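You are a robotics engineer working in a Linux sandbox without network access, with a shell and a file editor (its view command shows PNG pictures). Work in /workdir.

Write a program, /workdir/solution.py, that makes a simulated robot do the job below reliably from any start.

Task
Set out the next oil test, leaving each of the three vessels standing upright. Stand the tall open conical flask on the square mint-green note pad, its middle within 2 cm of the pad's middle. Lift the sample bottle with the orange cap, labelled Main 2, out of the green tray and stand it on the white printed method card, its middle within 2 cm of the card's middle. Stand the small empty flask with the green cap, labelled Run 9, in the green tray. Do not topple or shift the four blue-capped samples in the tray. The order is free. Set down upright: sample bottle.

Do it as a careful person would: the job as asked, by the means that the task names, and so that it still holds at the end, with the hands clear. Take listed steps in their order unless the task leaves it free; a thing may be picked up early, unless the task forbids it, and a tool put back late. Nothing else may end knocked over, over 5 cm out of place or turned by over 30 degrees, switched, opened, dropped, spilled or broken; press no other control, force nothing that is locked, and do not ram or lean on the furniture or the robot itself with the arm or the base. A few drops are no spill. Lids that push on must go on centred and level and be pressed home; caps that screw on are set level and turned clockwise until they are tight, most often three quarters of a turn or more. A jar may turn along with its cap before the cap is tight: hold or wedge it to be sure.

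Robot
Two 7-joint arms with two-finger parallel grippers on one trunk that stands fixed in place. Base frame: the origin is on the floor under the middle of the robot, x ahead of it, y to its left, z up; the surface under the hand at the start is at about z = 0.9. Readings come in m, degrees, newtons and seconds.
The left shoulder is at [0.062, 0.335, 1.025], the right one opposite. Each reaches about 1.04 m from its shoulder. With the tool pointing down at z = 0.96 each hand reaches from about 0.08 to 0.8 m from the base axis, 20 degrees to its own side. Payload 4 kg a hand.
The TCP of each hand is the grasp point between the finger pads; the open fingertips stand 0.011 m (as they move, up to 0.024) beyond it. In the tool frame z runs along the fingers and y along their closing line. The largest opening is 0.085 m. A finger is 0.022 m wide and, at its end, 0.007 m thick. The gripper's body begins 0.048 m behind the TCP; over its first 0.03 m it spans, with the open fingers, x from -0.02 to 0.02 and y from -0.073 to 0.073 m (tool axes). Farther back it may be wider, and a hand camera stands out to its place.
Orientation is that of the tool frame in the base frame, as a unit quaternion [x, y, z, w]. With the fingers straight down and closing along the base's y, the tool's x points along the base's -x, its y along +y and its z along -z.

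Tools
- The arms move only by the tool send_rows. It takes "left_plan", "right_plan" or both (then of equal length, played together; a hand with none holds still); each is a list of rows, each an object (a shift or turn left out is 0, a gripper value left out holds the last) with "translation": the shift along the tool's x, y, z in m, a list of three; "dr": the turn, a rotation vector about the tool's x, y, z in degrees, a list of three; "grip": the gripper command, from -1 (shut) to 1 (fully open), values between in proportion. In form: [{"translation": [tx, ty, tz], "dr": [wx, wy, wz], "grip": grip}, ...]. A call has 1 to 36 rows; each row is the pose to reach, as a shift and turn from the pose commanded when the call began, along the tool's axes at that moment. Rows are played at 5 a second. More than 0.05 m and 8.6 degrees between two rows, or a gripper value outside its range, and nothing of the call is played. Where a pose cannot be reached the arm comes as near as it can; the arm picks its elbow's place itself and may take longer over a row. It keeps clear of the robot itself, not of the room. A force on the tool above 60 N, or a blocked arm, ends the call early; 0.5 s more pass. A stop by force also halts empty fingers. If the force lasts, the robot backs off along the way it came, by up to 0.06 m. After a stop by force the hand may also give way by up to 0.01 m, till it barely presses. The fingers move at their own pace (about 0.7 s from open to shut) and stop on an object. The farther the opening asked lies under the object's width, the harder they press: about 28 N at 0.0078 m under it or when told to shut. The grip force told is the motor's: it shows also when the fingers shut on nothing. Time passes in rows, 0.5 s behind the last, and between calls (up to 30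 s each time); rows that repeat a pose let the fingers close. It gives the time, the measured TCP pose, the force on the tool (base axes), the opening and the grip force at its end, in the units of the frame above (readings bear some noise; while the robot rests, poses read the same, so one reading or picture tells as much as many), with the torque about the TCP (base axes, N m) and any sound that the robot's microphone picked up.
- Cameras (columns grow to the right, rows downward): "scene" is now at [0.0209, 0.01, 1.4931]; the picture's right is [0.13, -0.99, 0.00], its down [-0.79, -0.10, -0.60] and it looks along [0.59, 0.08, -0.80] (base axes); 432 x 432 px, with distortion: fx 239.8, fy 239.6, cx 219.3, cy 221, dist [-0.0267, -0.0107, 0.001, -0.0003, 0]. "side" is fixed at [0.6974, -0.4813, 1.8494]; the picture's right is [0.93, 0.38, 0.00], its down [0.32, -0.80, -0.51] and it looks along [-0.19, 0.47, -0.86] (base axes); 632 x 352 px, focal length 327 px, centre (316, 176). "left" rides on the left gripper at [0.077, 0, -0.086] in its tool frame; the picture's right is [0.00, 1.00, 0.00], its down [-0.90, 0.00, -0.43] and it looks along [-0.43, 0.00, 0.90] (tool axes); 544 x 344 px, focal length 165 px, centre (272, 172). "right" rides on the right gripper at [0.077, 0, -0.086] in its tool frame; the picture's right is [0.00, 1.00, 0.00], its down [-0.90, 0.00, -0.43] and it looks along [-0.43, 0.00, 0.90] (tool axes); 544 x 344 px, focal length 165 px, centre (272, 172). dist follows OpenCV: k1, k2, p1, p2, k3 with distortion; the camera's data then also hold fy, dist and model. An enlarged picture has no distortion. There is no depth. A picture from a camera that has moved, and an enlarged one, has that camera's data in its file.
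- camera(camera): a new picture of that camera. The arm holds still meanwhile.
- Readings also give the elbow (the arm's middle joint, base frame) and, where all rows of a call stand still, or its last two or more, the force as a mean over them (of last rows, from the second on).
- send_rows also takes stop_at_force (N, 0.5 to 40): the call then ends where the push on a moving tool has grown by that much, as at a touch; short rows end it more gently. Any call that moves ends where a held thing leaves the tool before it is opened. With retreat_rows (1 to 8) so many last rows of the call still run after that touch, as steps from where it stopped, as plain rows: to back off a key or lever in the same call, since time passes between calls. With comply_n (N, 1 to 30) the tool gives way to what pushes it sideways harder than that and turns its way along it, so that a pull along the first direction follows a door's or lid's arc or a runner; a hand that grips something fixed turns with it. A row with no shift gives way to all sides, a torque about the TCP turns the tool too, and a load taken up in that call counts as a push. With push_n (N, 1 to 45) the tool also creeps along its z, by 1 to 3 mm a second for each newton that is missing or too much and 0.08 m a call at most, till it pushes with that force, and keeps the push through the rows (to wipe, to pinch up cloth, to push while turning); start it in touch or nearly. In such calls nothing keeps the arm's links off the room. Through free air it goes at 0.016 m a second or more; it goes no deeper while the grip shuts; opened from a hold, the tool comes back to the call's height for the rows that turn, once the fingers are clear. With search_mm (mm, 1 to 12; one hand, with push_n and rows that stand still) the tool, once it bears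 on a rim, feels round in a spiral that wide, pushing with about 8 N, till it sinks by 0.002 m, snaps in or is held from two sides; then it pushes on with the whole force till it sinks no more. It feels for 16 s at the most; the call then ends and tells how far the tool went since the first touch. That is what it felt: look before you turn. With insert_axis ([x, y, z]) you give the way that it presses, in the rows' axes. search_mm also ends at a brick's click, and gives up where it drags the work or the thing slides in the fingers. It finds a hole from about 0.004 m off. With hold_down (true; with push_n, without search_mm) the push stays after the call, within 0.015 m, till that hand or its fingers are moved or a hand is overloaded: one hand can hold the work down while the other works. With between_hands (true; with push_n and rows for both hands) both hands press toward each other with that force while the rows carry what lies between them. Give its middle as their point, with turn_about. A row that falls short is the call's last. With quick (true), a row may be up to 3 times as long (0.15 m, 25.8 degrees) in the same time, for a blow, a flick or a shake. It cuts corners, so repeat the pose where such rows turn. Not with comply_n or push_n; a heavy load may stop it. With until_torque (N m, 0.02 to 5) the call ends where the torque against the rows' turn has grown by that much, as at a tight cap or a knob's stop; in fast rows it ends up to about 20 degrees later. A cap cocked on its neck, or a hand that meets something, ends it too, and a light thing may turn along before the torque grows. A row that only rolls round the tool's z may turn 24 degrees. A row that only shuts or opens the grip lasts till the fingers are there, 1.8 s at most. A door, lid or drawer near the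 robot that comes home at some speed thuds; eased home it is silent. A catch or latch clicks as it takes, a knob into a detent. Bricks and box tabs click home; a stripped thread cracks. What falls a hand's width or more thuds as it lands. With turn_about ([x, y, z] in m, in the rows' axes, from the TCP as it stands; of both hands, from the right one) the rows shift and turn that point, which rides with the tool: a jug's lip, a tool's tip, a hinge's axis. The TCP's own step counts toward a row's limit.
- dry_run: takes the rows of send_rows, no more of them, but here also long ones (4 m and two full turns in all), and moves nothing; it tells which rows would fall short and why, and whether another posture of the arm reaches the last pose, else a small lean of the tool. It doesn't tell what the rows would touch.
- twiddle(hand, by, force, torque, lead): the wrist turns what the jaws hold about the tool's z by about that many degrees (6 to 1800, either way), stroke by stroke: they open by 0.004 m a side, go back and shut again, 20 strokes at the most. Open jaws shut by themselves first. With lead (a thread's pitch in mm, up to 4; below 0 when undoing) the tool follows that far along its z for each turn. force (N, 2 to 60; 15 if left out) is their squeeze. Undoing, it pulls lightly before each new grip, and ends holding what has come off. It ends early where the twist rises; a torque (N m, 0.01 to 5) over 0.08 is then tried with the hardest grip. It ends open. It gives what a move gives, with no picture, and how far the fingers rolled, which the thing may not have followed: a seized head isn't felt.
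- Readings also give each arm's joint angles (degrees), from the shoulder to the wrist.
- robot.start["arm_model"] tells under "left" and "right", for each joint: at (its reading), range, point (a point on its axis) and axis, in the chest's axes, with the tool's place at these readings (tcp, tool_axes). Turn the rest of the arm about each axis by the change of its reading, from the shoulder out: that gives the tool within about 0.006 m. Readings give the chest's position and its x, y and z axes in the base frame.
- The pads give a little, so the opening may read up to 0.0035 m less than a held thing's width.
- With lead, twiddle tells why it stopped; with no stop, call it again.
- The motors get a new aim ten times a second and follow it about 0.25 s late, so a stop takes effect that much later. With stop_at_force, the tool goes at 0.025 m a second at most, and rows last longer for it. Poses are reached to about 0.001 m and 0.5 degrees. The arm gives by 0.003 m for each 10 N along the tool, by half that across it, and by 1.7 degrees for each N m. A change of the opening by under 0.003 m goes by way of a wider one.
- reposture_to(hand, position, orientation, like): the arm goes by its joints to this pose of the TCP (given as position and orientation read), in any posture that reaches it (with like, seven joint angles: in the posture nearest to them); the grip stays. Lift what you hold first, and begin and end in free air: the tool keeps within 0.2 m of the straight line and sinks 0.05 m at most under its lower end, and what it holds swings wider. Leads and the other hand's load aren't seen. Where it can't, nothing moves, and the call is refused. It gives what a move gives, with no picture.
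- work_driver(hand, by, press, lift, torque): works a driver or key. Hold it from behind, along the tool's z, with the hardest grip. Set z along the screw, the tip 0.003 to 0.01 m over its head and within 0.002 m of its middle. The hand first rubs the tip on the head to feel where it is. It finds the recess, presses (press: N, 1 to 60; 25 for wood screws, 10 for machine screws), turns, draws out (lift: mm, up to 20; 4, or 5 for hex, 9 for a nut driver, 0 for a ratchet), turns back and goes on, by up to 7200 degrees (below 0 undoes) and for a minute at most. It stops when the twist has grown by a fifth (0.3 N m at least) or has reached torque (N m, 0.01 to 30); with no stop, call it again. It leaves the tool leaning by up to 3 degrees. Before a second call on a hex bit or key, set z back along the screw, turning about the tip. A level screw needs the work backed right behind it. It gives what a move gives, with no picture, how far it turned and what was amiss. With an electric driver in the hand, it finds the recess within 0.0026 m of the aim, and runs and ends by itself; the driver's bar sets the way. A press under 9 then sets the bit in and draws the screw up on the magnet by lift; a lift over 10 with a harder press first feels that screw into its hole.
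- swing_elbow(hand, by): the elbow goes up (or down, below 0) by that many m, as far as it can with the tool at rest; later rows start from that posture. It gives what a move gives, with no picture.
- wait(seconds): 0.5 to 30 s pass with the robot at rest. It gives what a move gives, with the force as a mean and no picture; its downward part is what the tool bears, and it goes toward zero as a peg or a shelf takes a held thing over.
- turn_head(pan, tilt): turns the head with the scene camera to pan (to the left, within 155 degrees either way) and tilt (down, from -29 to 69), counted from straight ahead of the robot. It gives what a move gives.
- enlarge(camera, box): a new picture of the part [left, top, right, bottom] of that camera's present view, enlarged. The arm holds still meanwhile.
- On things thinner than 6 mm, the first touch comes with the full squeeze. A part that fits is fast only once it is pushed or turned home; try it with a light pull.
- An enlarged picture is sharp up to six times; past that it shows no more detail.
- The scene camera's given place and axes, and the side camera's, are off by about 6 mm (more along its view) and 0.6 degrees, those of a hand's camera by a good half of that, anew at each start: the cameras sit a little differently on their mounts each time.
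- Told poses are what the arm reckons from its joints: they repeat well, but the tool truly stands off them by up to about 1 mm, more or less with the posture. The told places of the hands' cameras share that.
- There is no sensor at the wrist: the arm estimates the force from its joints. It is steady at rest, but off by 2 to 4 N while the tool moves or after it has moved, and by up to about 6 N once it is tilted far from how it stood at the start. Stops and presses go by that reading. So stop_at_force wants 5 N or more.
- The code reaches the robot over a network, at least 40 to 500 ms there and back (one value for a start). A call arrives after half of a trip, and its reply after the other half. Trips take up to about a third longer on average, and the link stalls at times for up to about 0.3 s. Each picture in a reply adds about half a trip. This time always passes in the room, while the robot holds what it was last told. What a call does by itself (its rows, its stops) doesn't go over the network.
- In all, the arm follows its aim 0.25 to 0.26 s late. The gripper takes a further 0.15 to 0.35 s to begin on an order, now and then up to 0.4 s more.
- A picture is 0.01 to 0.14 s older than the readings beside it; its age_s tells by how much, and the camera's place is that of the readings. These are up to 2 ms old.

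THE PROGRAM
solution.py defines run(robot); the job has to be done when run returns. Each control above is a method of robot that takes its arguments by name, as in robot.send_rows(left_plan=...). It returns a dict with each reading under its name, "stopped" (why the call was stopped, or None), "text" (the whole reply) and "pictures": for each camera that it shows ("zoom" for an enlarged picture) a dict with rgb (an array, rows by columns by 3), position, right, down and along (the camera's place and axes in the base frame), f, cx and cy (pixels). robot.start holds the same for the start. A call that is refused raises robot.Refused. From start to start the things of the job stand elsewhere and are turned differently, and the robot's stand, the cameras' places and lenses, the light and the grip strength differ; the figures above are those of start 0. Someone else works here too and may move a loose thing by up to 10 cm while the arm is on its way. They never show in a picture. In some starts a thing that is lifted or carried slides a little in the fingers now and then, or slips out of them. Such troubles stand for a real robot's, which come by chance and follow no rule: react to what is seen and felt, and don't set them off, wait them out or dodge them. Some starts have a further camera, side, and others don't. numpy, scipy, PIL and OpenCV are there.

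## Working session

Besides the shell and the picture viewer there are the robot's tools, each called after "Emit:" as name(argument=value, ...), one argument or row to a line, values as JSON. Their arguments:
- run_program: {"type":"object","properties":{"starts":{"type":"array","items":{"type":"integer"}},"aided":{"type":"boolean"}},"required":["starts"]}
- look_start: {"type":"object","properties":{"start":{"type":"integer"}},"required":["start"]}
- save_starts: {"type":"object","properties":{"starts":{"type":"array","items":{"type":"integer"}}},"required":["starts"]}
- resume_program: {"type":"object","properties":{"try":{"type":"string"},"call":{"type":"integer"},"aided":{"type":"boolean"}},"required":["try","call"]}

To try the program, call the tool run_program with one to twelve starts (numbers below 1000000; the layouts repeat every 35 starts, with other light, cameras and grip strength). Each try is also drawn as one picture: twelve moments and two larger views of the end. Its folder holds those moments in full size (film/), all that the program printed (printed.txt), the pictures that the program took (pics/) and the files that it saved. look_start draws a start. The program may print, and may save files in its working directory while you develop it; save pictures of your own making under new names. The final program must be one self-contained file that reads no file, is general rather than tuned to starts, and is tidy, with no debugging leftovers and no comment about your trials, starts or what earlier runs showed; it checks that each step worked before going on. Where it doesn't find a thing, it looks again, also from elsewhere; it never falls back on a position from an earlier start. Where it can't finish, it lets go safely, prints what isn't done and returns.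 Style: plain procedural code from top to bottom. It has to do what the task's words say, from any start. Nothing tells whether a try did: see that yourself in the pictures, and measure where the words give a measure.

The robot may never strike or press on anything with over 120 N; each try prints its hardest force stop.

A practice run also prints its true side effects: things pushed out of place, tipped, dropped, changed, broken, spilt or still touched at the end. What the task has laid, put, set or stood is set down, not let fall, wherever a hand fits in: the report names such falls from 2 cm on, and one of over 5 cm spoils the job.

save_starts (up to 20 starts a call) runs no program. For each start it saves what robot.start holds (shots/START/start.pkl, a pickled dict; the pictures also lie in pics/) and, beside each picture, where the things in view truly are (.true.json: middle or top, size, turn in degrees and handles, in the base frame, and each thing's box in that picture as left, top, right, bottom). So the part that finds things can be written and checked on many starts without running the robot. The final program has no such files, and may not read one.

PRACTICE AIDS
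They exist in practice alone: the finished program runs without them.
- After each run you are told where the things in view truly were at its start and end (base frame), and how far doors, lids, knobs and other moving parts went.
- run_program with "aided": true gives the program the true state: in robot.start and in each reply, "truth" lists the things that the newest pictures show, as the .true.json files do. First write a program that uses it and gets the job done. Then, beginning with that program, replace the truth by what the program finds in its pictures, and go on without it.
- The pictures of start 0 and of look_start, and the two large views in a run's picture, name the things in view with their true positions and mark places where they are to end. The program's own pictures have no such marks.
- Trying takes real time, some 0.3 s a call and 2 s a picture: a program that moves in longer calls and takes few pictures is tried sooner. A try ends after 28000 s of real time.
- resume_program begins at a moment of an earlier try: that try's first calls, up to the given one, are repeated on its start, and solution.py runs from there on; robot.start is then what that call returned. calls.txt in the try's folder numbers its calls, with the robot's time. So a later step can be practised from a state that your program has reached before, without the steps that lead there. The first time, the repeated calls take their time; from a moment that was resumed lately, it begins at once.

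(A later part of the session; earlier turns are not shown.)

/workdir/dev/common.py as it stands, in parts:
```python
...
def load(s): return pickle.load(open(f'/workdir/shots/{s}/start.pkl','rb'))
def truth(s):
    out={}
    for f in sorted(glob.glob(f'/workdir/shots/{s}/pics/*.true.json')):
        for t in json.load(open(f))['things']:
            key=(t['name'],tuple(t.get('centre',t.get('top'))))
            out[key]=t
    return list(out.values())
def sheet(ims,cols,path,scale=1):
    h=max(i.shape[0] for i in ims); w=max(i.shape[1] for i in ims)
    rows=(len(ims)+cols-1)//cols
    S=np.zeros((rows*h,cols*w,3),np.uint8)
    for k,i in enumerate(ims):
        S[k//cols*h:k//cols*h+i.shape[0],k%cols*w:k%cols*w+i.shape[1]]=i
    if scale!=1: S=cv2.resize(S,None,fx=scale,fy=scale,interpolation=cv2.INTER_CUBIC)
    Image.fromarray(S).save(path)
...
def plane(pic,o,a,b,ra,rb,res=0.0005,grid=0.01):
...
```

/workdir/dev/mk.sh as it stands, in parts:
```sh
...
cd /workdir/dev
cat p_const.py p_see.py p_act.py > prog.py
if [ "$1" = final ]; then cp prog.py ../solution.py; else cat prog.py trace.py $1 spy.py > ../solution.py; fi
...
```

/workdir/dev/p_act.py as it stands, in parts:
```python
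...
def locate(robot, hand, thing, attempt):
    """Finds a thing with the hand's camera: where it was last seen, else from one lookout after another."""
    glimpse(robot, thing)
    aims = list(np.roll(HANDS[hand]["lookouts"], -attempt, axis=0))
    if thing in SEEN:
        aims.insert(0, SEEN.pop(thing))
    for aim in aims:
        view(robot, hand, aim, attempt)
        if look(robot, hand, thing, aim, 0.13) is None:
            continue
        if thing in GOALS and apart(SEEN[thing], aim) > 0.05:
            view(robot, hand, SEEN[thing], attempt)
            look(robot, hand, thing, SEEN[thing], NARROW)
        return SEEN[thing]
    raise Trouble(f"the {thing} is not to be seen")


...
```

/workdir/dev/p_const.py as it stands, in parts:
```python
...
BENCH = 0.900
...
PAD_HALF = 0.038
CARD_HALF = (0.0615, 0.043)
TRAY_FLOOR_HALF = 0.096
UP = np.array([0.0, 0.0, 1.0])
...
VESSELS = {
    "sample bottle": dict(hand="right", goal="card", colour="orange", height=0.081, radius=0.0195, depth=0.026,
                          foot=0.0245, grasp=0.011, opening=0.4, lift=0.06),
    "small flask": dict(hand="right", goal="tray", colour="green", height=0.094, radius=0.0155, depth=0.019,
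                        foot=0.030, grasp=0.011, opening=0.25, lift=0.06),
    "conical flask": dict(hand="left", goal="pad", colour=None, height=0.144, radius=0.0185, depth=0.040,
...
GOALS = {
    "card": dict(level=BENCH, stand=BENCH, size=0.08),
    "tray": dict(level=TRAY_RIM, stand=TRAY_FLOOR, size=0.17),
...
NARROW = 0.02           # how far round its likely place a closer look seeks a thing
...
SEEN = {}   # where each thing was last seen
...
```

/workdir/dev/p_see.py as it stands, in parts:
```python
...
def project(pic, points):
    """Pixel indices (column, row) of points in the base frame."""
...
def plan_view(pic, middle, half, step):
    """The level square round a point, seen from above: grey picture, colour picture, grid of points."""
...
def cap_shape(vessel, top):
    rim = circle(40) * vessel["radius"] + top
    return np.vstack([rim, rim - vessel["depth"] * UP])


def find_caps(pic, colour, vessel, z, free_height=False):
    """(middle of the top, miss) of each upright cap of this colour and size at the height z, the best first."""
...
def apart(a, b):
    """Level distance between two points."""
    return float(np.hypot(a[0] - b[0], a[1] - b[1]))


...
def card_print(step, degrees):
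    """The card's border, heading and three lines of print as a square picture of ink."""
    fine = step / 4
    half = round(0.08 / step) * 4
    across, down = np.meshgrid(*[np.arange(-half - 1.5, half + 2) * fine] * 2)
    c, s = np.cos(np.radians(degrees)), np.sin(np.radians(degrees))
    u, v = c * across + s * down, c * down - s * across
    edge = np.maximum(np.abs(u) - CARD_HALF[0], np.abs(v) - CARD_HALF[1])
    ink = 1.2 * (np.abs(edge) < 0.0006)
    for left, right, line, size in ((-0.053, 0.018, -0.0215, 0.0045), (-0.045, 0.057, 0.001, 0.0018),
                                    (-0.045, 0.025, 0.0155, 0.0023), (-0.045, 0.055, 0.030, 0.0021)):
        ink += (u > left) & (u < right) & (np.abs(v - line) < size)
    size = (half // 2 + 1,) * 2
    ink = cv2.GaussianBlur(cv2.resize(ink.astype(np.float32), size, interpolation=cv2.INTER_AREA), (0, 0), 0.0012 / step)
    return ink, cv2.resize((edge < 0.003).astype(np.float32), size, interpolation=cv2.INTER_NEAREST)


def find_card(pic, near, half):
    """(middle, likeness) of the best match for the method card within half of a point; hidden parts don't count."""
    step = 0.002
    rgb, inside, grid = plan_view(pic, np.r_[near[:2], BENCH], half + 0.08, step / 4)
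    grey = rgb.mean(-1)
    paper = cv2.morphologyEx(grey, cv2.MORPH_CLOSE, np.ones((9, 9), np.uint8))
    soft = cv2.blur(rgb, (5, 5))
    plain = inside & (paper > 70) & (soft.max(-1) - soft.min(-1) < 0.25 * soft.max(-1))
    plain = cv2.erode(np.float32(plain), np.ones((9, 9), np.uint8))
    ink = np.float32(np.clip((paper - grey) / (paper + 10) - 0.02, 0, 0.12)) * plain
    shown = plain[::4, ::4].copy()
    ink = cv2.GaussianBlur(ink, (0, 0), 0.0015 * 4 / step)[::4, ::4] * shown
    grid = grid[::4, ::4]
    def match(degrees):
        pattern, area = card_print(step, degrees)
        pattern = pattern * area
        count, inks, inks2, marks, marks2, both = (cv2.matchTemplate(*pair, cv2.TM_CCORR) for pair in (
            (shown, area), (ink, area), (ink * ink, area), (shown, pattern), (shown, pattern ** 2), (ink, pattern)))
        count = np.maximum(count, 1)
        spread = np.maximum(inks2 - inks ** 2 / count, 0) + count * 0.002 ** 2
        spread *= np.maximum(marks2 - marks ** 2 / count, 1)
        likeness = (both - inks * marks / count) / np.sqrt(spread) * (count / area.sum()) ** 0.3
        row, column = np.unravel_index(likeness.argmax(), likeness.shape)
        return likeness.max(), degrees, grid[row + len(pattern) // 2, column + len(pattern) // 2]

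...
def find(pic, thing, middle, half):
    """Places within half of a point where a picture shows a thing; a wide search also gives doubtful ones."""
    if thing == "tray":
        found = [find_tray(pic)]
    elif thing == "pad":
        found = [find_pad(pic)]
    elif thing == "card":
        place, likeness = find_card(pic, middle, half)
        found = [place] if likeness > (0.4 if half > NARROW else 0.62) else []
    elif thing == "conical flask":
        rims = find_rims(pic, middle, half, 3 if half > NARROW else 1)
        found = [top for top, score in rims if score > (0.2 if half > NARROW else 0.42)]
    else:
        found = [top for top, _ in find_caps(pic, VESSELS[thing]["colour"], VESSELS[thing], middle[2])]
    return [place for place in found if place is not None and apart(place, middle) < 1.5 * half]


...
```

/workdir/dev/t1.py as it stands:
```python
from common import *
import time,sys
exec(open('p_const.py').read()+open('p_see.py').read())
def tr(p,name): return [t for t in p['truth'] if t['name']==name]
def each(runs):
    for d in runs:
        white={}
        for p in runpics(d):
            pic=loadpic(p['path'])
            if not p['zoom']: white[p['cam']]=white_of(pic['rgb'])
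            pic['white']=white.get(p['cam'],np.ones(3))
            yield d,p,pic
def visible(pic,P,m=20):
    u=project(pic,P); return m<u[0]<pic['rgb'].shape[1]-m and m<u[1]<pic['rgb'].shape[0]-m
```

```bash
cd /workdir; cut -c1-200 runs/006_start1/log.txt | head -130; wc -l runs/006_start1/log.txt
```

```text
#1   follow left t 2.1 2 [0.4, 0.065, 1.19] err [-0.3, -0.3, -0.4] 0.1  [27, 18, -18, 59, 6, 103, 138] w 0.0853
#3   follow right t 9.1 2 [0.299, -0.229, 1.19] err [-0.5, -0.5, -0.5] 0.0  [64, -10, 32, 87, 5, 101, 149] w 0.0853
#9 look  scene tray [0.781, -0.16, -0.018] 0.020 -> [0.779, -0.159, 0.01] 
#9 look  scene tray (0.550,0.000) 0.500 -> [0.779, -0.159, 0.01] 
#10   follow right t 24.6 1 [0.661, -0.188, 1.16] err [0.2, -1.1, -0.1] 0.3  [-16, 37, -66, 58, 44, 80, -23] w 0.0853
#14 look  right tray [0.804, -0.17, 0.005] 0.020 -> [0.804, -0.17, 0.004] 
#14 look  right tray [0.779, -0.159, 0.01] 0.130 -> [0.804, -0.17, 0.004] 
#16 find_samples {} [0.804, -0.17, 0.004] -> (([0.843, -0.186, 0.997],{}),([0.778, -0.095, 0.997],{}),([0.741, -0.214, 0.984],{}),([0.759, -0.164, 0.984],{})) 
#17   follow right t 29.4 1 [0.54, -0.259, 1.16] err [-0.5, 0.4, -0.7] 0.3  [-50, 20, -82, 84, 30, 69, -23] w 0.0853
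#19 find_card {} [0.66, -0.24, 0.9] 0.130 -> ([0.636, -0.214, 0.9],0.685) 
#21 find_card {} [0.636, -0.214, 0.9] 0.020 -> ([0.636, -0.214, 0.9],0.769) 
#21 look  right card [0.636, -0.214, 0.9] 0.020 -> [0.636, -0.214, 0.9] 
#21 look  right card [0.66, -0.24] 0.130 -> [0.636, -0.214, 0.9] 
#23 look  right sample bottle [0.636, -0.214, 0.9] 0.020 -> None 
#23 inspect_goal  sample bottle 0 -> [0.636, -0.214, 0.981] 
#23 least_lean sample bottle [0.811, -0.246, 0.984] [0.636, -0.214, 0.981] -> 25 
#24   follow right t 35.6 1 [0.778, -0.25, 1.091] err [-0.2, 0.1, -0.3] 0.2  [-11, 50, -58, 41, 50, 79, -18] w 0.0593
#26 look  right sample bottle [0.811, -0.246, 0.984] 0.020 -> [0.812, -0.245, 0.984] 
#27   follow right t 38.1 1 [0.808, -0.246, 1.027] err [0.5, -1.5, 0.8] 0.2  [-10, 55, -56, 42, 51, 72, -18] w 0.0593
#29 look  right sample bottle [0.812, -0.245, 0.984] 0.020 -> [0.812, -0.245, 0.984] 
#30   follow right t 40.8 1 [0.808, -0.246, 1.027] err [0.2, 1.0, -0.1] 0.3  [-10, 55, -56, 42, 51, 72, -19] w 0.0593
#32 look  right sample bottle [0.812, -0.245, 0.984] 0.020 -> [0.812, -0.245, 0.984] 
#33   follow right t 44.3 1 [0.808, -0.246, 0.982] err [0.0, -0.6, 0.0] 0.2  [-12, 57, -56, 49, 53, 66, -22] w 0.0593
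#35 look  right sample bottle [0.812, -0.245, 0.984] 0.020 -> [0.812, -0.246, 0.984] 
#38 find_sag {} sample bottle [0.812, -0.246, 0.984] -> -0.003 
#39   follow right t 49.9 2 [0.808, -0.247, 1.059] err [-0.4, 0.9, -0.7] 0.2  [-8, 54, -55, 36, 50, 77, -15] w 0.0385
#41 find_sag {} sample bottle [0.812, -0.245, 1.06] -> -0.003 
#42   follow right t 54.9 13 [0.632, -0.215, 1.044] err [0.4, -0.3, 1.0] 0.2  [-27, 35, -66, 84, 46, 60, -33] w 0.0385
#44 find_sag {} sample bottle [0.636, -0.214, 1.047] -> -0.008 
#46 find_card {} [0.636, -0.214, 0.9] 0.100 -> ([0.636, -0.214, 0.9],0.648) 
#48 find_card {} [0.636, -0.214, 0.9] 0.020 -> ([0.636, -0.214, 0.9],0.661) 
#48 look  right card [0.636, -0.214, 0.9] 0.020 -> [0.636, -0.214, 0.9] 
#48 look  right card [0.636, -0.214, 0.981] 0.100 -> [0.636, -0.214, 0.9] 
#49   follow right t 62.3 1 [0.632, -0.215, 0.971] err [0.3, 0.4, 7.9] 0.1 stopped in row 3 (right hand): the force on the tool changed by as muc [-25, 38, -61, 92, 51, 50, -39] w 0.0385
#51   follow right t 66.2 2 [0.603, -0.221, 1.088] err [-0.6, -0.4, -0.3] 0.2  [-31, 30, -70, 84, 41, 63, -30] w 0.0601
#52   follow right t 67.8 1 [0.524, -0.259, 1.16] err [0.4, 0.3, -0.2] 0.2  [-58, 24, -92, 85, 29, 70, -11] w 0.0853
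#54 find_card {} [0.636, -0.214, 0.9] 0.130 -> ([0.636, -0.214, 0.9],0.508) 
#56 find_card {} [0.636, -0.214, 0.9] 0.020 -> ([0.636, -0.214, 0.9],0.562) 
#56 look  right card [0.636, -0.214, 0.9] 0.020 -> None 
#56 look  right card [0.636, -0.214, 0.9] 0.130 -> None 
#57   follow right t 72.8 1 [0.31, -0.291, 1.16] err [0.5, -1.1, 1.1] 0.3  [-103, 38, -149, 108, 28, 81, -22] w 0.0853
#59 find_card {} [0.42, -0.24, 0.9] 0.130 -> ([0.456, -0.308, 0.9],0.537) 
#61 find_card {} [0.456, -0.308, 0.9] 0.020 -> ([0.458, -0.31, 0.9],0.540) 
#61 look  right card [0.456, -0.308, 0.9] 0.020 -> None 
#61 look  right card [0.42, -0.24] 0.130 -> None 
#62   follow right t 79.0 1 [0.724, -0.275, 1.16] err [-0.2, 2.8, -2.6] 0.6  [-19, 44, -67, 43, 45, 85, -5] w 0.0853
#64 find_card {} [0.84, -0.24, 0.9] 0.130 -> ([0.884, -0.36, 0.9],0.400) 
#66 find_card {} [0.884, -0.36, 0.9] 0.020 -> ([0.884, -0.362, 0.9],0.374) 
#66 look  right card [0.884, -0.36, 0.9] 0.020 -> None 
#66 look  right card [0.84, -0.24] 0.130 -> None 
#67   follow right t 85.0 1 [0.374, -0.145, 1.16] err [-0.3, 0.2, -0.4] 0.5  [-70, 24, -124, 99, 25, 70, -11] w 0.0853
#69 find_card {} [0.46, -0.06, 0.9] 0.130 -> ([0.578, -0.184, 0.9],0.374) 
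#69 look  right card [0.46, -0.06] 0.130 -> None 
#70   follow right t 89.2 1 [0.429, -0.42, 1.16] err [1.4, -0.0, -0.3] 0.5  [-97, 33, -121, 97, 38, 77, -23] w 0.0853
#72 find_card {} [0.55, -0.42, 0.9] 0.130 -> ([0.492, -0.312, 0.9],0.439) 
#74 find_card {} [0.492, -0.312, 0.9] 0.020 -> ([0.51, -0.312, 0.9],0.238) 
#74 look  right card [0.492, -0.312, 0.9] 0.020 -> None 
#74 look  right card [0.55, -0.42] 0.130 -> None 
#75   follow right t 94.2 1 [0.545, -0.28, 1.16] err [0.1, 0.1, -1.3] 0.3  [-54, 30, -94, 83, 38, 75, -17] w 0.0853
#77 find_card {} [0.66, -0.24, 0.9] 0.130 -> ([0.636, -0.214, 0.9],0.468) 
#79 find_card {} [0.636, -0.214, 0.9] 0.020 -> ([0.636, -0.214, 0.9],0.529) 
#79 look  right card [0.636, -0.214, 0.9] 0.020 -> None 
#79 look  right card [0.66, -0.24] 0.130 -> None 
#79 sample bottle: the card is not to be seen
#81   follow right t 100.8 1 [0.732, -0.295, 1.16] err [0.8, -0.2, 0.8] 0.2  [-21, 49, -75, 37, 49, 90, 7] w 0.0853
#83 find_card {} [0.84, -0.24, 0.9] 0.130 -> ([0.86, -0.294, 0.9],0.452) 
#85 find_card {} [0.86, -0.294, 0.9] 0.020 -> ([0.868, -0.296, 0.9],0.328) 
#85 look  right card [0.86, -0.294, 0.9] 0.020 -> None 
#85 look  right card [0.84, -0.24] 0.130 -> None 
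#86   follow right t 106.9 1 [0.39, -0.159, 1.16] err [-1.6, -1.0, -1.4] 0.6  [-61, 33, -120, 97, 30, 75, -4] w 0.0853
#88 find_card {} [0.46, -0.06, 0.9] 0.130 -> ([0.498, 0.016, 0.9],0.440) 
#90 find_card {} [0.498, 0.016, 0.9] 0.020 -> ([0.518, 0.016, 0.9],0.296) 
#90 look  right card [0.498, 0.016, 0.9] 0.020 -> None 
#90 look  right card [0.46, -0.06] 0.130 -> None 
#91   follow right t 112.4 1 [0.431, -0.441, 1.16] err [1.7, -0.2, -1.1] 0.8  [-92, 40, -121, 94, 40, 82, -14] w 0.0853
#93 find_card {} [0.55, -0.42, 0.9] 0.130 -> ([0.492, -0.316, 0.9],0.453) 
#95 find_card {} [0.492, -0.316, 0.9] 0.020 -> ([0.508, -0.312, 0.9],0.271) 
#95 look  right card [0.492, -0.316, 0.9] 0.020 -> None 
#95 look  right card [0.55, -0.42] 0.130 -> None 
#96   follow right t 117.3 1 [0.554, -0.299, 1.16] err [0.6, 0.2, -0.5] 0.6  [-54, 39, -100, 79, 43, 80, -8] w 0.0853
#98 find_card {} [0.66, -0.24, 0.9] 0.130 -> ([0.636, -0.214, 0.9],0.536) 
#100 find_card {} [0.636, -0.214, 0.9] 0.020 -> ([0.636, -0.214, 0.9],0.556) 
#100 look  right card [0.636, -0.214, 0.9] 0.020 -> None 
#100 look  right card [0.66, -0.24] 0.130 -> None 
#101   follow right t 122.3 1 [0.321, -0.309, 1.16] err [-0.9, 0.1, -1.5] 0.7  [-93, 44, -145, 107, 32, 85, -15] w 0.0853
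#103 find_card {} [0.42, -0.24, 0.9] 0.130 -> ([0.458, -0.312, 0.9],0.424) 
#105 find_card {} [0.458, -0.312, 0.9] 0.020 -> ([0.472, -0.31, 0.9],0.447) 
#105 look  right card [0.458, -0.312, 0.9] 0.020 -> None 
#105 look  right card [0.42, -0.24] 0.130 -> None 
#105 sample bottle: the card is not to be seen
#107   follow right t 128.6 1 [0.36, -0.129, 1.16] err [0.0, 0.2, 0.2] 0.3  [-78, 18, -131, 100, 23, 69, -21] w 0.0853
#109 find_card {} [0.46, -0.06, 0.9] 0.130 -> ([0.476, -0.118, 0.9],0.537) 
#111 find_card {} [0.476, -0.118, 0.9] 0.020 -> ([0.476, -0.116, 0.9],0.421) 
#111 look  right card [0.476, -0.118, 0.9] 0.020 -> None 
#111 look  right card [0.46, -0.06] 0.130 -> None 
#112   follow right t 134.1 1 [0.431, -0.399, 1.16] err [-0.4, 0.1, -1.6] 0.7  [-99, 26, -122, 98, 36, 75, -34] w 0.0853
#114 find_card {} [0.55, -0.42, 0.9] 0.130 -> ([0.642, -0.306, 0.9],0.417) 
#116 find_card {} [0.642, -0.306, 0.9] 0.020 -> ([0.642, -0.306, 0.9],0.397) 
#116 look  right card [0.642, -0.306, 0.9] 0.020 -> None 
#116 look  right card [0.55, -0.42] 0.130 -> None 
#117   follow right t 138.9 1 [0.54, -0.259, 1.16] err [1.3, -1.1, -1.3] 0.3  [-49, 23, -85, 83, 34, 72, -26] w 0.0853
#119 find_card {} [0.66, -0.24, 0.9] 0.130 -> ([0.636, -0.214, 0.9],0.451) 
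#121 find_card {} [0.636, -0.214, 0.9] 0.020 -> ([0.636, -0.214, 0.9],0.512) 
#121 look  right card [0.636, -0.214, 0.9] 0.020 -> None 
#121 look  right card [0.66, -0.24] 0.130 -> None 
#122   follow right t 144.0 1 [0.303, -0.271, 1.16] err [-0.2, -0.4, 0.4] 0.2  [-98, 35, -153, 109, 32, 83, -41] w 0.0853
#124 find_card {} [0.42, -0.24, 0.9] 0.130 -> ([0.454, -0.308, 0.9],0.521) 
#126 find_card {} [0.454, -0.308, 0.9] 0.020 -> ([0.452, -0.308, 0.9],0.464) 
#126 look  right card [0.454, -0.308, 0.9] 0.020 -> None 
#126 look  right card [0.42, -0.24] 0.130 -> None 
#127   follow right t 150.3 1 [0.72, -0.255, 1.16] err [0.5, 1.7, -1.5] 0.2  [-15, 43, -64, 45, 48, 85, -19] w 0.0853
#129 find_card {} [0.84, -0.24, 0.9] 0.130 -> ([0.842, -0.336, 0.9],0.351) 
#129 look  right card [0.84, -0.24] 0.130 -> None 
#129 sample bottle: the card is not to be seen
#131   follow right t 156.2 1 [0.429, -0.42, 1.16] err [-0.9, 0.8, 0.8] 0.5  [-106, 26, -120, 97, 29, 72, -14] w 0.0853
#133 find_card {} [0.55, -0.42, 0.9] 0.130 -> ([0.494, -0.31, 0.9],0.435) 
#135 find_card {} [0.494, -0.31, 0.9] 0.020 -> ([0.492, -0.316, 0.9],0.343) 
#135 look  right card [0.494, -0.31, 0.9] 0.020 -> None 
#135 look  right card [0.55, -0.42] 0.130 -> None 
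#136   follow right t 161.2 1 [0.545, -0.28, 1.16] err [2.1, -0.4, 0.1] 0.3  [-54, 25, -86, 82, 30, 71, -10] w 0.0853
#138 find_card {} [0.66, -0.24, 0.9] 0.130 -> ([0.636, -0.214, 0.9],0.501) 
#140 find_card {} [0.636, -0.214, 0.9] 0.020 -> ([0.636, -0.214, 0.9],0.551) 
#140 look  right card [0.636, -0.214, 0.9] 0.020 -> None 
#140 look  right card [0.66, -0.24] 0.130 -> None 
#141   follow right t 166.3 1 [0.31, -0.291, 1.16] err [-0.5, -1.0, 0.1] 0.3  [-106, 37, -149, 108, 26, 80, -19] w 0.0853
#143 find_card {} [0.42, -0.24, 0.9] 0.130 -> ([0.46, -0.308, 0.9],0.558) 
#145 find_card {} [0.46, -0.308, 0.9] 0.020 -> ([0.462, -0.31, 0.9],0.537) 
#145 look  right card [0.46, -0.308, 0.9] 0.020 -> None 
#145 look  right card [0.42, -0.24] 0.130 -> None 
#146   follow right t 173.4 1 [0.724, -0.275, 1.16] err [-0.0, 1.0, -0.5] 0.2  [-19, 43, -64, 44, 43, 84, -5] w 0.0853
433 runs/006_start1/log.txt
```

```bash
cd /workdir/dev; tail -75 ../runs/006_start1/log.txt | grep -v "find_card\|card" | cut -c1-190 | head -20; grep -n "conical" ../runs/006_start1/log.txt | cut -c1-150| head -5; cat > t10.py <<'E'
exec(open('t1.py').read())
d='../runs/006_start1'
want={21:(0.636,-0.214),48:(0.636,-0.214),56:(0.636,-0.214),61:(0.458,-0.31)}
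ims=[];ims2=[]
for _,p,pic in each([d]):
    if p['n']>62: break
    if p['n'] in want:
        step=0.002
        rgb, inside, grid = plan_view(pic, np.r_[want[p['n']], BENCH], 0.1, step / 4)
        grey = rgb.mean(-1)
        paper = cv2.morphologyEx(grey, cv2.MORPH_CLOSE, np.ones((9, 9), np.uint8))
        soft = cv2.blur(rgb, (5, 5))
        plain = inside & (paper > 70) & (soft.max(-1) - soft.min(-1) < 0.25 * soft.max(-1))
        plain = cv2.erode(np.float32(plain), np.ones((9, 9), np.uint8))
        ink = np.float32(np.clip((paper - grey) / (paper + 10) - 0.02, 0, 0.12)) * plain
        ims.append(np.clip(rgb,0,255).astype(np.uint8)); ims2.append(np.dstack([ink/0.12*255,ink/0.12*255,255*(1-plain)*0.6+ink/0.12*255]).clip(0,255).astype(np.uint8))
sheet(ims+ims2,4,'../view/a.png')
E
python t10.py
```

```text
#408   follow right t 464.9 1 [0.431, -0.399, 1.16] err [-1.0, -0.8, -0.4] 0.3  [-94, 30, -123, 98, 40, 78, -39] w 0.0853
#413   follow right t 470.3 1 [0.54, -0.259, 1.16] err [-0.7, -0.5, -1.5] 0.3  [-50, 27, -91, 84, 40, 75, -31] w 0.0853
#418   follow right t 475.5 1 [0.303, -0.271, 1.16] err [0.1, -0.2, 0.0] 0.2  [-93, 36, -152, 109, 34, 85, -44] w 0.0853
#423   follow right t 482.0 1 [0.72, -0.255, 1.16] err [0.3, 0.7, -1.0] 0.4  [-16, 44, -69, 45, 52, 86, -20] w 0.0853
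#429   follow right t 489.5 1 [0.429, -0.42, 1.16] err [-0.3, 0.7, 1.1] 0.4  [-100, 31, -121, 97, 36, 76, -21] w 0.0853
#434   follow right t 494.5 1 [0.545, -0.28, 1.16] err [-0.4, 1.6, 0.7] 0.1  [-54, 29, -92, 82, 35, 73, -15] w 0.0853
#439   follow right t 499.7 1 [0.31, -0.291, 1.16] err [0.5, -1.1, 0.5] 0.2  [-99, 38, -149, 108, 30, 82, -24] w 0.0853
#444   follow right t 506.1 1 [0.724, -0.275, 1.16] err [-0.4, 0.5, -1.8] 0.7  [-19, 45, -69, 43, 47, 86, -6] w 0.0853
#449   follow right t 512.4 1 [0.374, -0.145, 1.16] err [0.4, -0.7, -2.1] 0.6  [-67, 27, -124, 100, 29, 71, -15] w 0.0853
#455   follow right t 519.1 1 [0.554, -0.299, 1.16] err [0.7, 0.9, -0.8] 0.6  [-55, 36, -96, 79, 38, 77, -4] w 0.0853
#460   follow right t 525.0 1 [0.321, -0.309, 1.16] err [0.6, 2.0, -0.9] 0.4  [-97, 41, -143, 106, 29, 83, -11] w 0.0853
#465   follow right t 531.4 1 [0.732, -0.295, 1.16] err [0.3, 0.1, 2.2] 0.4  [-20, 49, -76, 36, 50, 90, 8] w 0.0853
#468   follow right t 536.2 1 [0.39, -0.159, 1.16] err [-0.5, 1.4, -3.0] 0.9  [-62, 32, -120, 97, 30, 74, -4] w 0.0853
#473   follow right t 541.8 1 [0.431, -0.441, 1.16] err [1.9, 0.0, -1.0] 0.6  [-93, 40, -120, 94, 40, 81, -13] w 0.0853
#478 set_out  sample bottle -> False 
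#479   follow right t 547.3 1 [0.4, -0.52, 1.18] err [-0.6, -0.3, 0.7] 0.3  [-93, 37, -113, 81, 39, 96, -10] w 0.0853
203:#239 look  left conical flask [0.289, -0.012, 0.908] 0.020 -> None 
204:#239 inspect_goal  conical flask 0 -> [0.289, -0.012, 1.052] 
208:#244 look  left conical flask [0.292, 0.231, 1.044] 0.020 -> [0.292, 0.231, 1.044] 
209:#244 look  left conical flask [0.35, 0.26] 0.130 -> [0.292, 0.231, 1.044] 
210:#244 least_lean conical flask [0.292, 0.231, 1.044] [0.289, -0.012, 1.052] -> 0 
```

View /workdir/view/a.png

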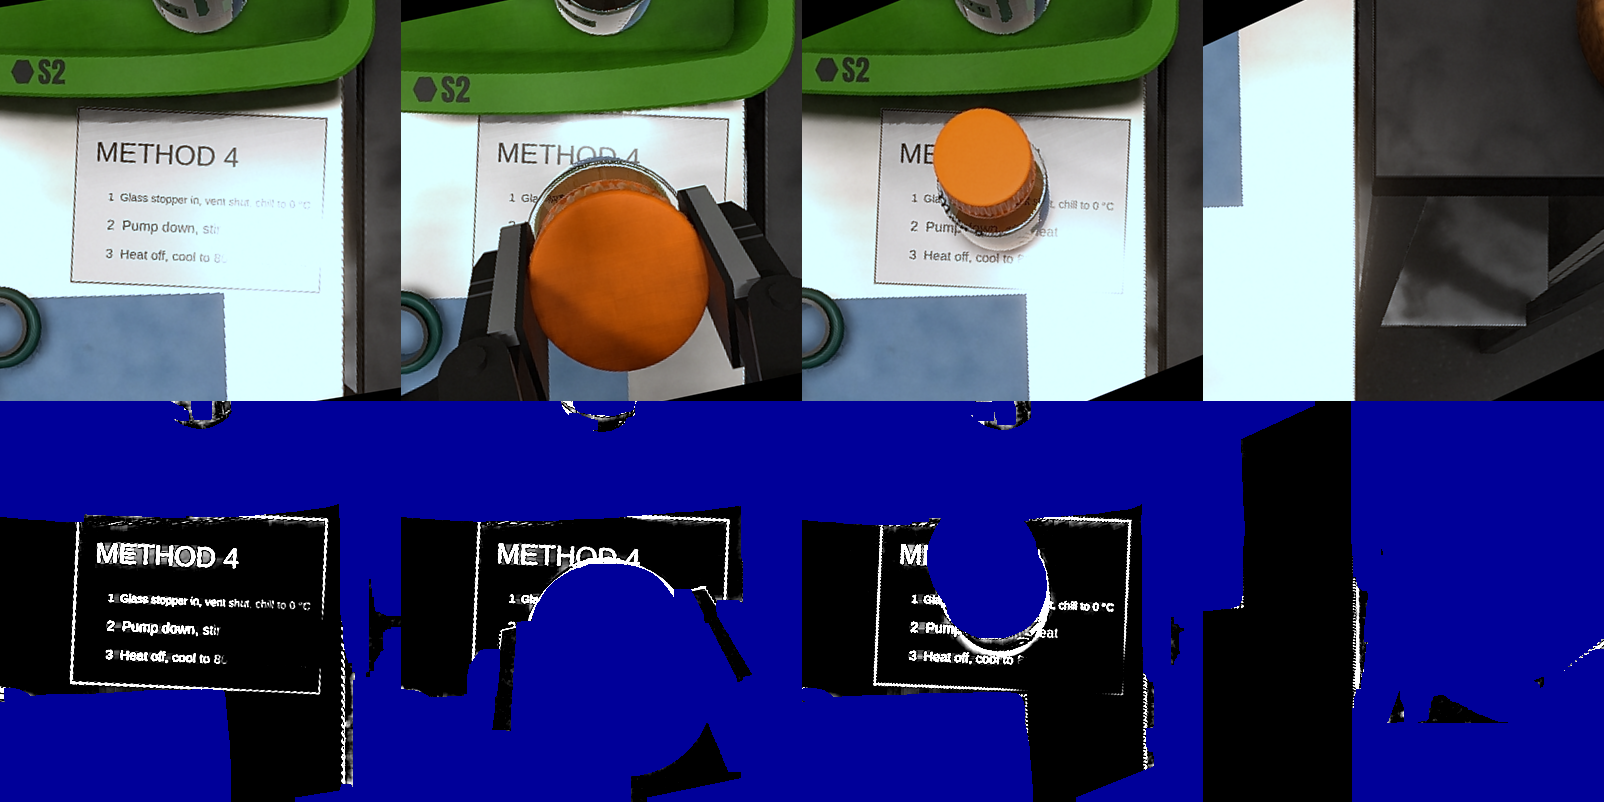

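```bash
cd /workdir/dev; cat > t11.py <<'E'
exec(open('t1.py').read())
import re
data=[]
d='../runs/006_start1'
log={int(m[1]):(np.array(eval(m[2])),float(m[3])) for m in re.finditer(r'#(\d+) find_card \{\} (\[.*?\]) (\d\.\d+)',open(d+'/log.txt').read())}
card=np.array([0.636,-0.2135,0.9])
for _,p,pic in each([d]):
    if p['n'] in log and p['n']<190 and log[p['n']][1]<0.05: data.append(('a%d'%p['n'],pic,log[p['n']][0],card if apart(card,log[p['n']][0])<0.02 else None,card+[0,0,0.081] if p['n']>50 else None))
for d in sorted(glob.glob('../runs/005_*')):
    s=int(d.split('start')[1]); card=np.array([t for t in truth(s) if t['name']=='method card'][0]['centre'])
    for _,p,pic in each([d]):
        if p['cam']!='left' and visible(pic,card) and p['zoom'] and p['n'] in (12,30,47,44,45,46,61) and (p['n']==12 or p['cam']=='scene' or p['read']['right_gripper_width']>0.05):
            data.append((f"{s}{p['cam'][0]}{p['n']}",pic,card+[0.004,0.006,0],card,None if p['n']==12 or p['cam']=='scene' else card+[0,0,0.081]))
pickle.dump(data,open('/tmp/card.pkl','wb')); print(len(data))
# mean look of the card
acc=[]
for nm,pic,near,card,top in data:
    if nm.endswith('r12'):
        m,l=find_card(pic,near,0.02)
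        c,s_=np.cos(np.radians(-3)),np.sin(np.radians(-3))
        im=plane(pic,m,[s_,-c,0],[-c,-s_,0],(-0.07,0.07),(-0.05,0.05),res=0.00025,grid=0.01)
        acc.append(im)
sheet([acc[2],acc[7]],2,'../view/a.png',1.5)
E
python t11.py
```

```text
53
```

View /workdir/view/a.png

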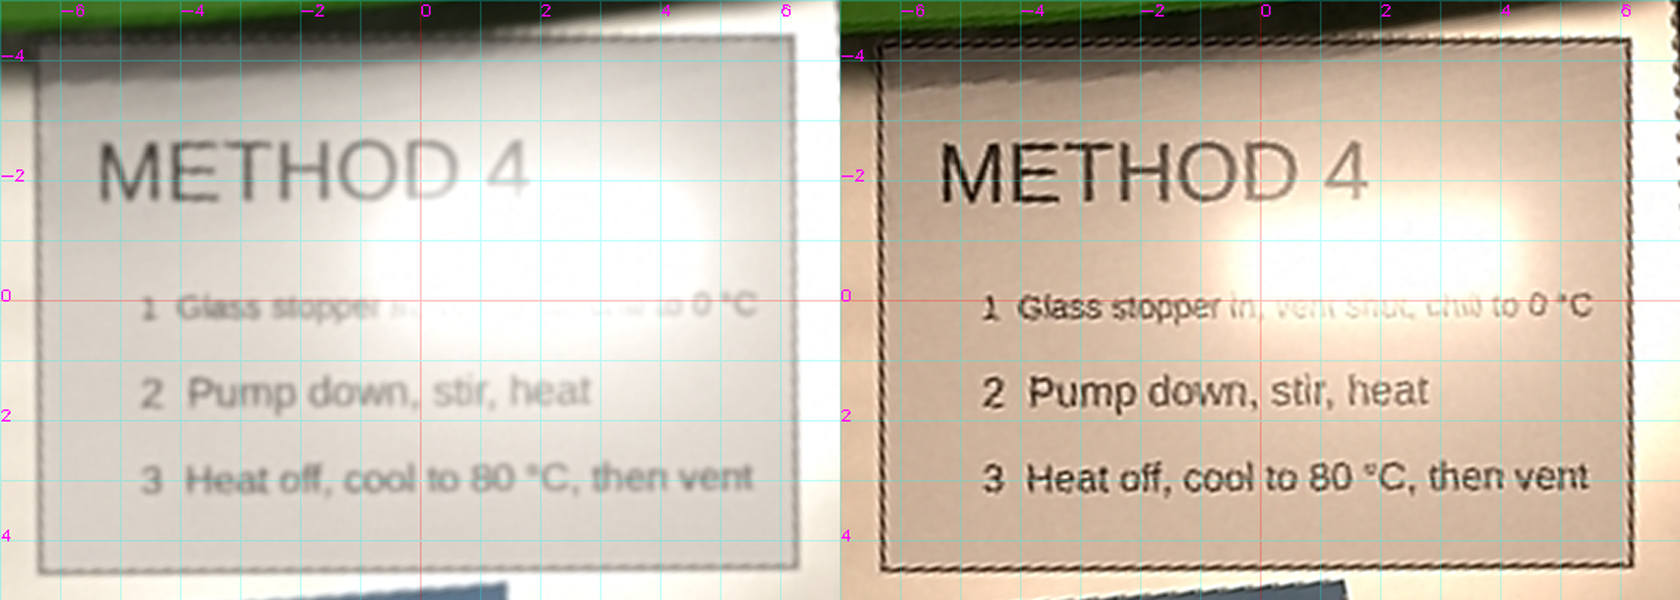

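```bash
cd /workdir/dev; python - <<'E'
s=open('p_see.py').read()
s=s.replace('''((-0.053, 0.018, -0.0215, 0.0045), (-0.045, 0.057, 0.001, 0.0018),
                                    (-0.045, 0.025, 0.0155, 0.0023), (-0.045, 0.055, 0.030, 0.0021)):''','''((-0.053, 0.0185, -0.022, 0.005), (-0.046, 0.056, 0.0003, 0.002),
                                    (-0.046, 0.0285, 0.0148, 0.0023), (-0.046, 0.0555, 0.029, 0.0022)):''')
s=s.replace("ink = 1.2 * (np.abs(edge) < 0.0006)","ink = BW * (np.abs(edge) < 0.0007)")
s=s.replace('''    rgb, inside, grid = plan_view(pic, np.r_[near[:2], BENCH], half + 0.08, step / 4)
''','''    bottle = VESSELS["sample bottle"]
    pic = dict(pic, rgb=pic["rgb"].copy())
    for top, _ in find_caps(pic, "orange", bottle, BENCH + bottle["height"]):
        body = cap_shape(dict(radius=bottle["foot"] + 0.002, depth=bottle["height"] - 0.02), top - 0.02 * UP)
        cv2.fillConvexPoly(pic["rgb"], cv2.convexHull(np.int32(project(pic, body))), 0)
    rgb, inside, grid = plan_view(pic, np.r_[near[:2], BENCH], half + 0.08, step / 4)
''')
s=s.replace('''    plain = cv2.erode(np.float32(plain), np.ones((9, 9), np.uint8))
''','''    glare = cv2.erode((rgb * pic["white"]).min(-1), np.ones((5, 5), np.uint8)) > GL
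    plain = cv2.erode(np.float32(plain), np.ones((9, 9), np.uint8)) * ~glare
''').replace("(count / area.sum()) ** 0.3","(count / area.sum()) ** EX").replace("- 0.02, 0, 0.12)","- 0.02, 0, CL)")
open('p_see2.py','w').write(s)
s=open('p_const.py').read().replace("CARD_HALF = (0.0615, 0.043)","CARD_HALF = (0.0625, 0.044)")
open('p_const.py','w').write(s)
E
cat > t12.py <<'E'
exec(open('t1.py').read()); exec(open('p_see2.py').read())
data=pickle.load(open('/tmp/card.pkl','rb'))
for BW,GL,EX,CL in ((1.2,300,0.3,0.12),(1.2,240,0.3,0.12),(1.2,240,0.15,0.12),(1.5,240,0.15,0.07)):
    R={'free':[],'bottle':[],'none':[]}
    for nm,pic,near,card,top in data:
        m,l=find_card(pic,near,0.02)
        k='none' if card is None else 'free' if top is None else 'bottle'
        R[k].append(round(l,2) if card is None or apart(m,card)<0.022 else -round(l,2))
    print(BW,GL,EX,CL)
    for k in R: print('  ',k,sorted(R[k]))
E
python t12.py
```

```text
1.2 300 0.3 0.12
   free [0.65, 0.66, 0.73, 0.79, 0.79, 0.8, 0.81, 0.81, 0.81, 0.84, 0.84, 0.84, 0.85, 0.85, 0.86, 0.86, 0.86, 0.88, 0.88, 0.89, 0.89, 0.89]
   bottle [0.58, 0.59, 0.59, 0.59, 0.61, 0.62, 0.64, 0.68, 0.7, 0.71, 0.72, 0.73, 0.73, 0.73, 0.74, 0.76]
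   none [0.22, 0.22, 0.26, 0.26, 0.3, 0.32, 0.33, 0.37, 0.37, 0.38, 0.39, 0.43, 0.46, 0.52, 0.53]
1.2 240 0.3 0.12
   free [0.65, 0.65, 0.72, 0.78, 0.79, 0.8, 0.8, 0.8, 0.81, 0.81, 0.83, 0.83, 0.83, 0.84, 0.84, 0.86, 0.86, 0.86, 0.88, 0.88, 0.89, 0.89]
   bottle [0.55, 0.56, 0.59, 0.62, 0.64, 0.65, 0.66, 0.68, 0.7, 0.71, 0.72, 0.73, 0.73, 0.73, 0.74, 0.76]
   none [0.22, 0.23, 0.26, 0.26, 0.28, 0.3, 0.32, 0.33, 0.34, 0.35, 0.36, 0.37, 0.38, 0.43, 0.43]
1.2 240 0.15 0.12
   free [0.66, 0.74, 0.74, 0.8, 0.8, 0.81, 0.82, 0.82, 0.82, 0.83, 0.84, 0.85, 0.85, 0.85, 0.86, 0.86, 0.87, 0.88, 0.89, 0.89, 0.89, 0.9]
   bottle [0.59, 0.61, 0.64, 0.69, 0.7, 0.7, 0.74, 0.75, 0.76, 0.77, 0.78, 0.79, 0.79, 0.8, 0.8, 0.82]
   none [0.26, 0.27, 0.3, 0.36, 0.39, 0.4, 0.44, 0.44, 0.44, 0.47, 0.5, 0.5, 0.54, 0.6, 0.63]
1.5 240 0.15 0.07
   free [0.65, 0.74, 0.74, 0.79, 0.79, 0.8, 0.81, 0.82, 0.82, 0.83, 0.84, 0.85, 0.85, 0.85, 0.85, 0.86, 0.86, 0.87, 0.88, 0.89, 0.89, 0.89]
   bottle [0.6, 0.62, 0.63, 0.67, 0.69, 0.69, 0.74, 0.75, 0.75, 0.76, 0.77, 0.78, 0.78, 0.78, 0.79, 0.82]
   none [0.23, 0.25, 0.27, 0.33, 0.36, 0.36, 0.41, 0.43, 0.43, 0.44, 0.46, 0.46, 0.5, 0.59, 0.62]
```

```bash
cd /workdir/dev; sed -e 's/BW \*/1.2 */; s/> GL/> 240/; s/\*\* EX/** 0.3/; s/0, CL)/0, 0.12)/' p_see2.py > p_see.py; rm p_see2.py; python - <<'E'
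s=open('p_see.py').read()
s=s.replace('''        found = [place] if likeness > (0.4 if half > NARROW else 0.62) else []
''','''        unmoved = "card" in SEEN and apart(place, SEEN["card"]) < 0.005
        found = [place] if likeness > (0.35 if half > NARROW or unmoved else 0.6) else []
''')
open('p_see.py','w').write(s)
s=open('p_act.py').read()
s=s.replace('aims.insert(0, SEEN.pop(thing))','aims.insert(0, SEEN[thing])')
open('p_act.py','w').write(s)
s=open('p_const.py').read()
s=s.replace('stand=BENCH, size=0.08)','stand=BENCH, size=0.06)')
open('p_const.py','w').write(s)
E
sed -n '/^#18[0-9] set_out/,/^#29[0-9] /p' ../runs/006_start1/log.txt | cut -c1-190 | head -5;  awk -F'[# ]' '$2>=186 && $2<=296' ../runs/006_start1/log.txt | cut -c1-190
```

```text
#189 look  scene small flask [0.332, -0.197, 0.994] 0.020 -> [0.326, -0.193, 0.994] 
#189 look  scene small flask (0.550,0.000) 0.500 -> [0.326, -0.193, 0.994] 
#189 least_lean small flask [0.326, -0.193, 0.994] [0.854, -0.114, 0.997] -> 33 
#190   follow right t 225.1 1 [0.317, -0.235, 1.095] err [0.7, -0.6, -0.3] 0.3  [-75, 55, -131, 114, 29, 74, 19] w 0.0533
#192 look  right small flask [0.326, -0.193, 0.994] 0.020 -> [0.33, -0.201, 0.994] 
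#193   follow right t 227.4 1 [0.329, -0.207, 1.036] err [-1.2, 0.2, 0.0] 0.7  [-70, 55, -122, 122, 35, 62, 17] w 0.0533
#195 look  right small flask [0.33, -0.201, 0.994] 0.020 -> [0.33, -0.201, 0.994] 
#196   follow right t 229.4 1 [0.328, -0.206, 1.036] err [0.8, -0.2, 0.7] 0.4  [-70, 55, -122, 122, 35, 62, 16] w 0.0533
#198 look  right small flask [0.33, -0.201, 0.994] 0.020 -> [0.33, -0.201, 0.994] 
#199   follow right t 233.0 1 [0.329, -0.206, 0.991] err [-0.4, 0.2, 0.1] 0.3  [-69, 56, -116, 128, 40, 55, 15] w 0.0533
#201 look  right small flask [0.33, -0.201, 0.994] 0.020 -> [0.33, -0.201, 0.994] 
#204 find_sag {} small flask [0.33, -0.201, 0.994] -> 0.001 
#205   follow right t 238.1 2 [0.328, -0.206, 1.051] err [0.3, -0.1, -0.6] 0.1  [-70, 54, -124, 120, 34, 64, 16] w 0.0307
#207 find_sag {} small flask [0.33, -0.201, 1.053] -> 0.001 
#209   follow right t 249.6 37 [0.849, -0.115, 1.069] err [-0.0, -0.1, 0.9] 0.2  [6, 60, -56, 24, 54, 73, -11] w 0.0307
#211 find_sag {} small flask [0.854, -0.114, 1.073] -> 0.001 
#213 find_samples {} [0.805, -0.17, 0.002] -> () 
#214   follow right t 255.9 1 [0.849, -0.115, 0.986] err [-0.7, 0.4, 9.2] 0.2 stopped in row 3 (right hand): the force on the tool changed by as muc [0, 61, -56, 41, 58, 61, -20] w 0.0307
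#216   follow right t 259.5 2 [0.812, -0.125, 1.099] err [-0.2, 0.2, -0.2] 0.2  [1, 53, -57, 36, 53, 72, -16] w 0.0536
#217   follow right t 261.6 1 [0.693, -0.217, 1.16] err [-0.3, -0.2, 0.6] 0.1  [-18, 41, -69, 51, 44, 82, -8] w 0.0853
#221 look  right tray [0.804, -0.171, 3.146] 0.020 -> [0.804, -0.17, 3.146] 
#221 look  right tray [0.805, -0.17, 0.002] 0.130 -> [0.804, -0.17, 3.146] 
#223 find_samples {} [0.804, -0.17, 3.146] -> (([0.741, -0.214, 0.984],{}),([0.778, -0.095, 0.997],{}),([0.843, -0.186, 0.997],{}),([0.759, -0.164, 0.984],{})) 
#227 look  right small flask [0.854, -0.113, 0.997] 0.020 -> [0.854, -0.113, 0.997] 
#227 look  right small flask [0.804, -0.17, 3.146] 0.100 -> [0.854, -0.113, 0.997] 
#227 inspect_goal  small flask 1 -> None 
#227 set_out  small flask -> True 
#228   follow right t 270.2 1 [0.4, -0.52, 1.18] err [1.4, -0.2, 1.3] 0.1  [-100, 25, -100, 81, 24, 88, 5] w 0.0853
#232 look  scene pad [0.281, -0.004, 0.908] 0.020 -> [0.281, -0.005, 0.908] 
#232 look  scene pad (0.550,0.000) 0.500 -> [0.281, -0.005, 0.908] 
#233   follow left t 275.4 1 [0.281, -0.005, 1.16] err [-0.8, -0.2, -0.5] 0.4  [14, 26, -73, 70, 25, 101, 87] w 0.0853
#237 look  left pad [0.289, -0.012, 0.908] 0.020 -> [0.289, -0.012, 0.908] 
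#237 look  left pad [0.281, -0.005, 0.908] 0.130 -> [0.289, -0.012, 0.908] 
#239   rims 0.02 (([0.289, -0.028, 1.052],0.085))
#239 look  left conical flask [0.289, -0.012, 0.908] 0.020 -> None 
#239 inspect_goal  conical flask 0 -> [0.289, -0.012, 1.052] 
#240   follow left t 281.1 1 [0.35, 0.26, 1.16] err [0.7, 0.8, -1.4] 0.7  [-72, 11, -98, 86, 11, 95, 99] w 0.0853
#242   rims 0.13 (([0.292, 0.231, 1.044],0.565),([0.452, 0.284, 1.044],0.298),([0.47, 0.18, 1.044],0.265))
#244   rims 0.02 (([0.292, 0.231, 1.044],0.655))
#244 look  left conical flask [0.292, 0.231, 1.044] 0.020 -> [0.292, 0.231, 1.044] 
#244 look  left conical flask [0.35, 0.26] 0.130 -> [0.292, 0.231, 1.044] 
#244 least_lean conical flask [0.292, 0.231, 1.044] [0.289, -0.012, 1.052] -> 0 
#245   follow left t 284.5 1 [0.292, 0.231, 1.14] err [-0.2, 0.0, 0.5] 0.3  [-81, 17, -123, 96, 14, 94, 92] w 0.0764
#247   rims 0.02 (([0.288, 0.23, 1.044],0.627))
#247 look  left conical flask [0.292, 0.231, 1.044] 0.020 -> [0.288, 0.23, 1.044] 
#248   follow left t 286.9 1 [0.288, 0.23, 1.07] err [-0.2, 0.1, -0.4] 0.4  [-80, 16, -119, 108, 14, 80, 92] w 0.0764
#250   rims 0.02 (([0.277, 0.25, 1.044],0.061))
#250 look  left conical flask [0.288, 0.23, 1.044] 0.020 -> None 
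#251   follow left t 289.2 1 [0.288, 0.23, 1.14] err [-0.3, -0.2, -0.0] 0.3  [-81, 17, -124, 96, 14, 93, 91] w 0.0764
#253   rims 0.11 (([0.282, 0.147, 1.044],0.524),([0.184, 0.264, 1.044],0.214),([0.279, 0.335, 1.044],0.170))
#255   rims 0.02 (([0.282, 0.147, 1.044],0.626))
#255 look  left conical flask [0.282, 0.147, 1.044] 0.020 -> [0.282, 0.147, 1.044] 
#255 look  left conical flask [0.288, 0.23, 1.044] 0.110 -> [0.282, 0.147, 1.044] 
#255 least_lean conical flask [0.282, 0.147, 1.044] [0.289, -0.012, 1.052] -> 0 
#256   follow left t 292.6 1 [0.282, 0.147, 1.14] err [0.0, 0.1, -0.1] 0.1  [-70, 6, -114, 91, 5, 91, 107] w 0.0764
#258   rims 0.02 (([0.28, 0.145, 1.044],0.650))
#258 look  left conical flask [0.282, 0.147, 1.044] 0.020 -> [0.28, 0.145, 1.044] 
#259   follow left t 294.9 1 [0.28, 0.145, 1.07] err [0.3, 0.2, -0.1] 0.2  [-69, 3, -109, 103, 3, 78, 110] w 0.0764
#261   rims 0.02 (([0.278, 0.144, 1.044],0.666))
#261 look  left conical flask [0.28, 0.145, 1.044] 0.020 -> [0.278, 0.144, 1.044] 
#262   follow left t 296.9 1 [0.278, 0.144, 1.07] err [-0.3, -0.2, 0.3] 0.2  [-68, 4, -110, 103, 3, 78, 109] w 0.0764
#264   rims 0.02 (([0.278, 0.143, 1.044],0.686))
#264 look  left conical flask [0.278, 0.144, 1.044] 0.020 -> [0.278, 0.143, 1.044] 
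#265   follow left t 300.6 1 [0.278, 0.143, 1.025] err [0.7, 0.5, -0.6] 0.3  [-70, -2, -105, 110, -2, 69, 116] w 0.0764
#267   rims 0.02 (([0.276, 0.142, 1.044],0.597))
#267 look  left conical flask [0.278, 0.143, 1.044] 0.020 -> [0.276, 0.142, 1.044] 
#270   rims 0.01 (([0.277, 0.14, 1.044],0.618))
#270 find_sag {} conical flask [0.277, 0.14, 1.044] -> 0.002 
#271   follow left t 305.8 2 [0.279, 0.143, 1.07] err [0.1, -0.1, 0.4] 0.0  [-72, 3, -112, 103, 3, 78, 109] w 0.0364
#273 find_sag {} conical flask [0.277, 0.14, 1.089] -> 0.000 
#274   follow left t 310.0 12 [0.292, -0.01, 1.07] err [0.0, -0.3, -0.8] 0.1  [-86, -22, -119, 85, -20, 84, 134] w 0.0364
#276 find_sag {} conical flask [0.289, -0.012, 1.088] -> 0.000 
#280 look  left pad [0.288, -0.013, 0.908] 0.020 -> [0.289, -0.012, 0.908] 
#280 look  left pad [0.289, -0.012, 1.052] 0.100 -> [0.289, -0.012, 0.908] 
#281   follow left t 315.6 1 [0.292, -0.01, 1.025] err [-0.1, 0.2, 8.1] 0.0 stopped in row 2 (left hand): the force on the tool changed by as much [-86, -24, -119, 90, -21, 78, 135] w 0.0364
#283   follow left t 320.0 2 [0.292, -0.01, 1.148] err [-0.1, 0.5, 0.3] 0.2  [-87, -21, -117, 71, -19, 98, 132] w 0.0772
#284   follow left t 323.4 1 [0.289, -0.012, 1.16] err [-0.6, -1.0, -0.8] 0.3  [-81, -30, -95, 68, -32, 106, 53] w 0.0853
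#288 look  left pad [0.288, -0.009, 0.908] 0.020 -> [0.288, -0.009, 0.908] 
#288 look  left pad [0.289, -0.012, 0.908] 0.130 -> [0.288, -0.009, 0.908] 
#290   rims 0.02 (([0.295, -0.011, 1.052],0.661))
#290 look  left conical flask [0.288, -0.009, 0.908] 0.020 -> [0.295, -0.011, 1.052] 
#290 inspect_goal  conical flask 1 -> None 
#290 set_out  conical flask -> True 
#291   follow left t 329.8 1 [0.288, -0.009, 1.16] err [0.7, 0.7, 0.5] 0.3  [-88, -22, -117, 69, -19, 101, 132] w 0.0853
#295 look  left pad [0.288, -0.012, 0.908] 0.020 -> None 
#295 look  left pad [0.288, -0.009, 0.908] 0.130 -> None 
#296   follow left t 334.7 1 [0.35, 0.26, 1.16] err [-0.3, -0.2, -0.7] 0.4  [-84, 4, -101, 87, 4, 94, 108] w 0.0853
```

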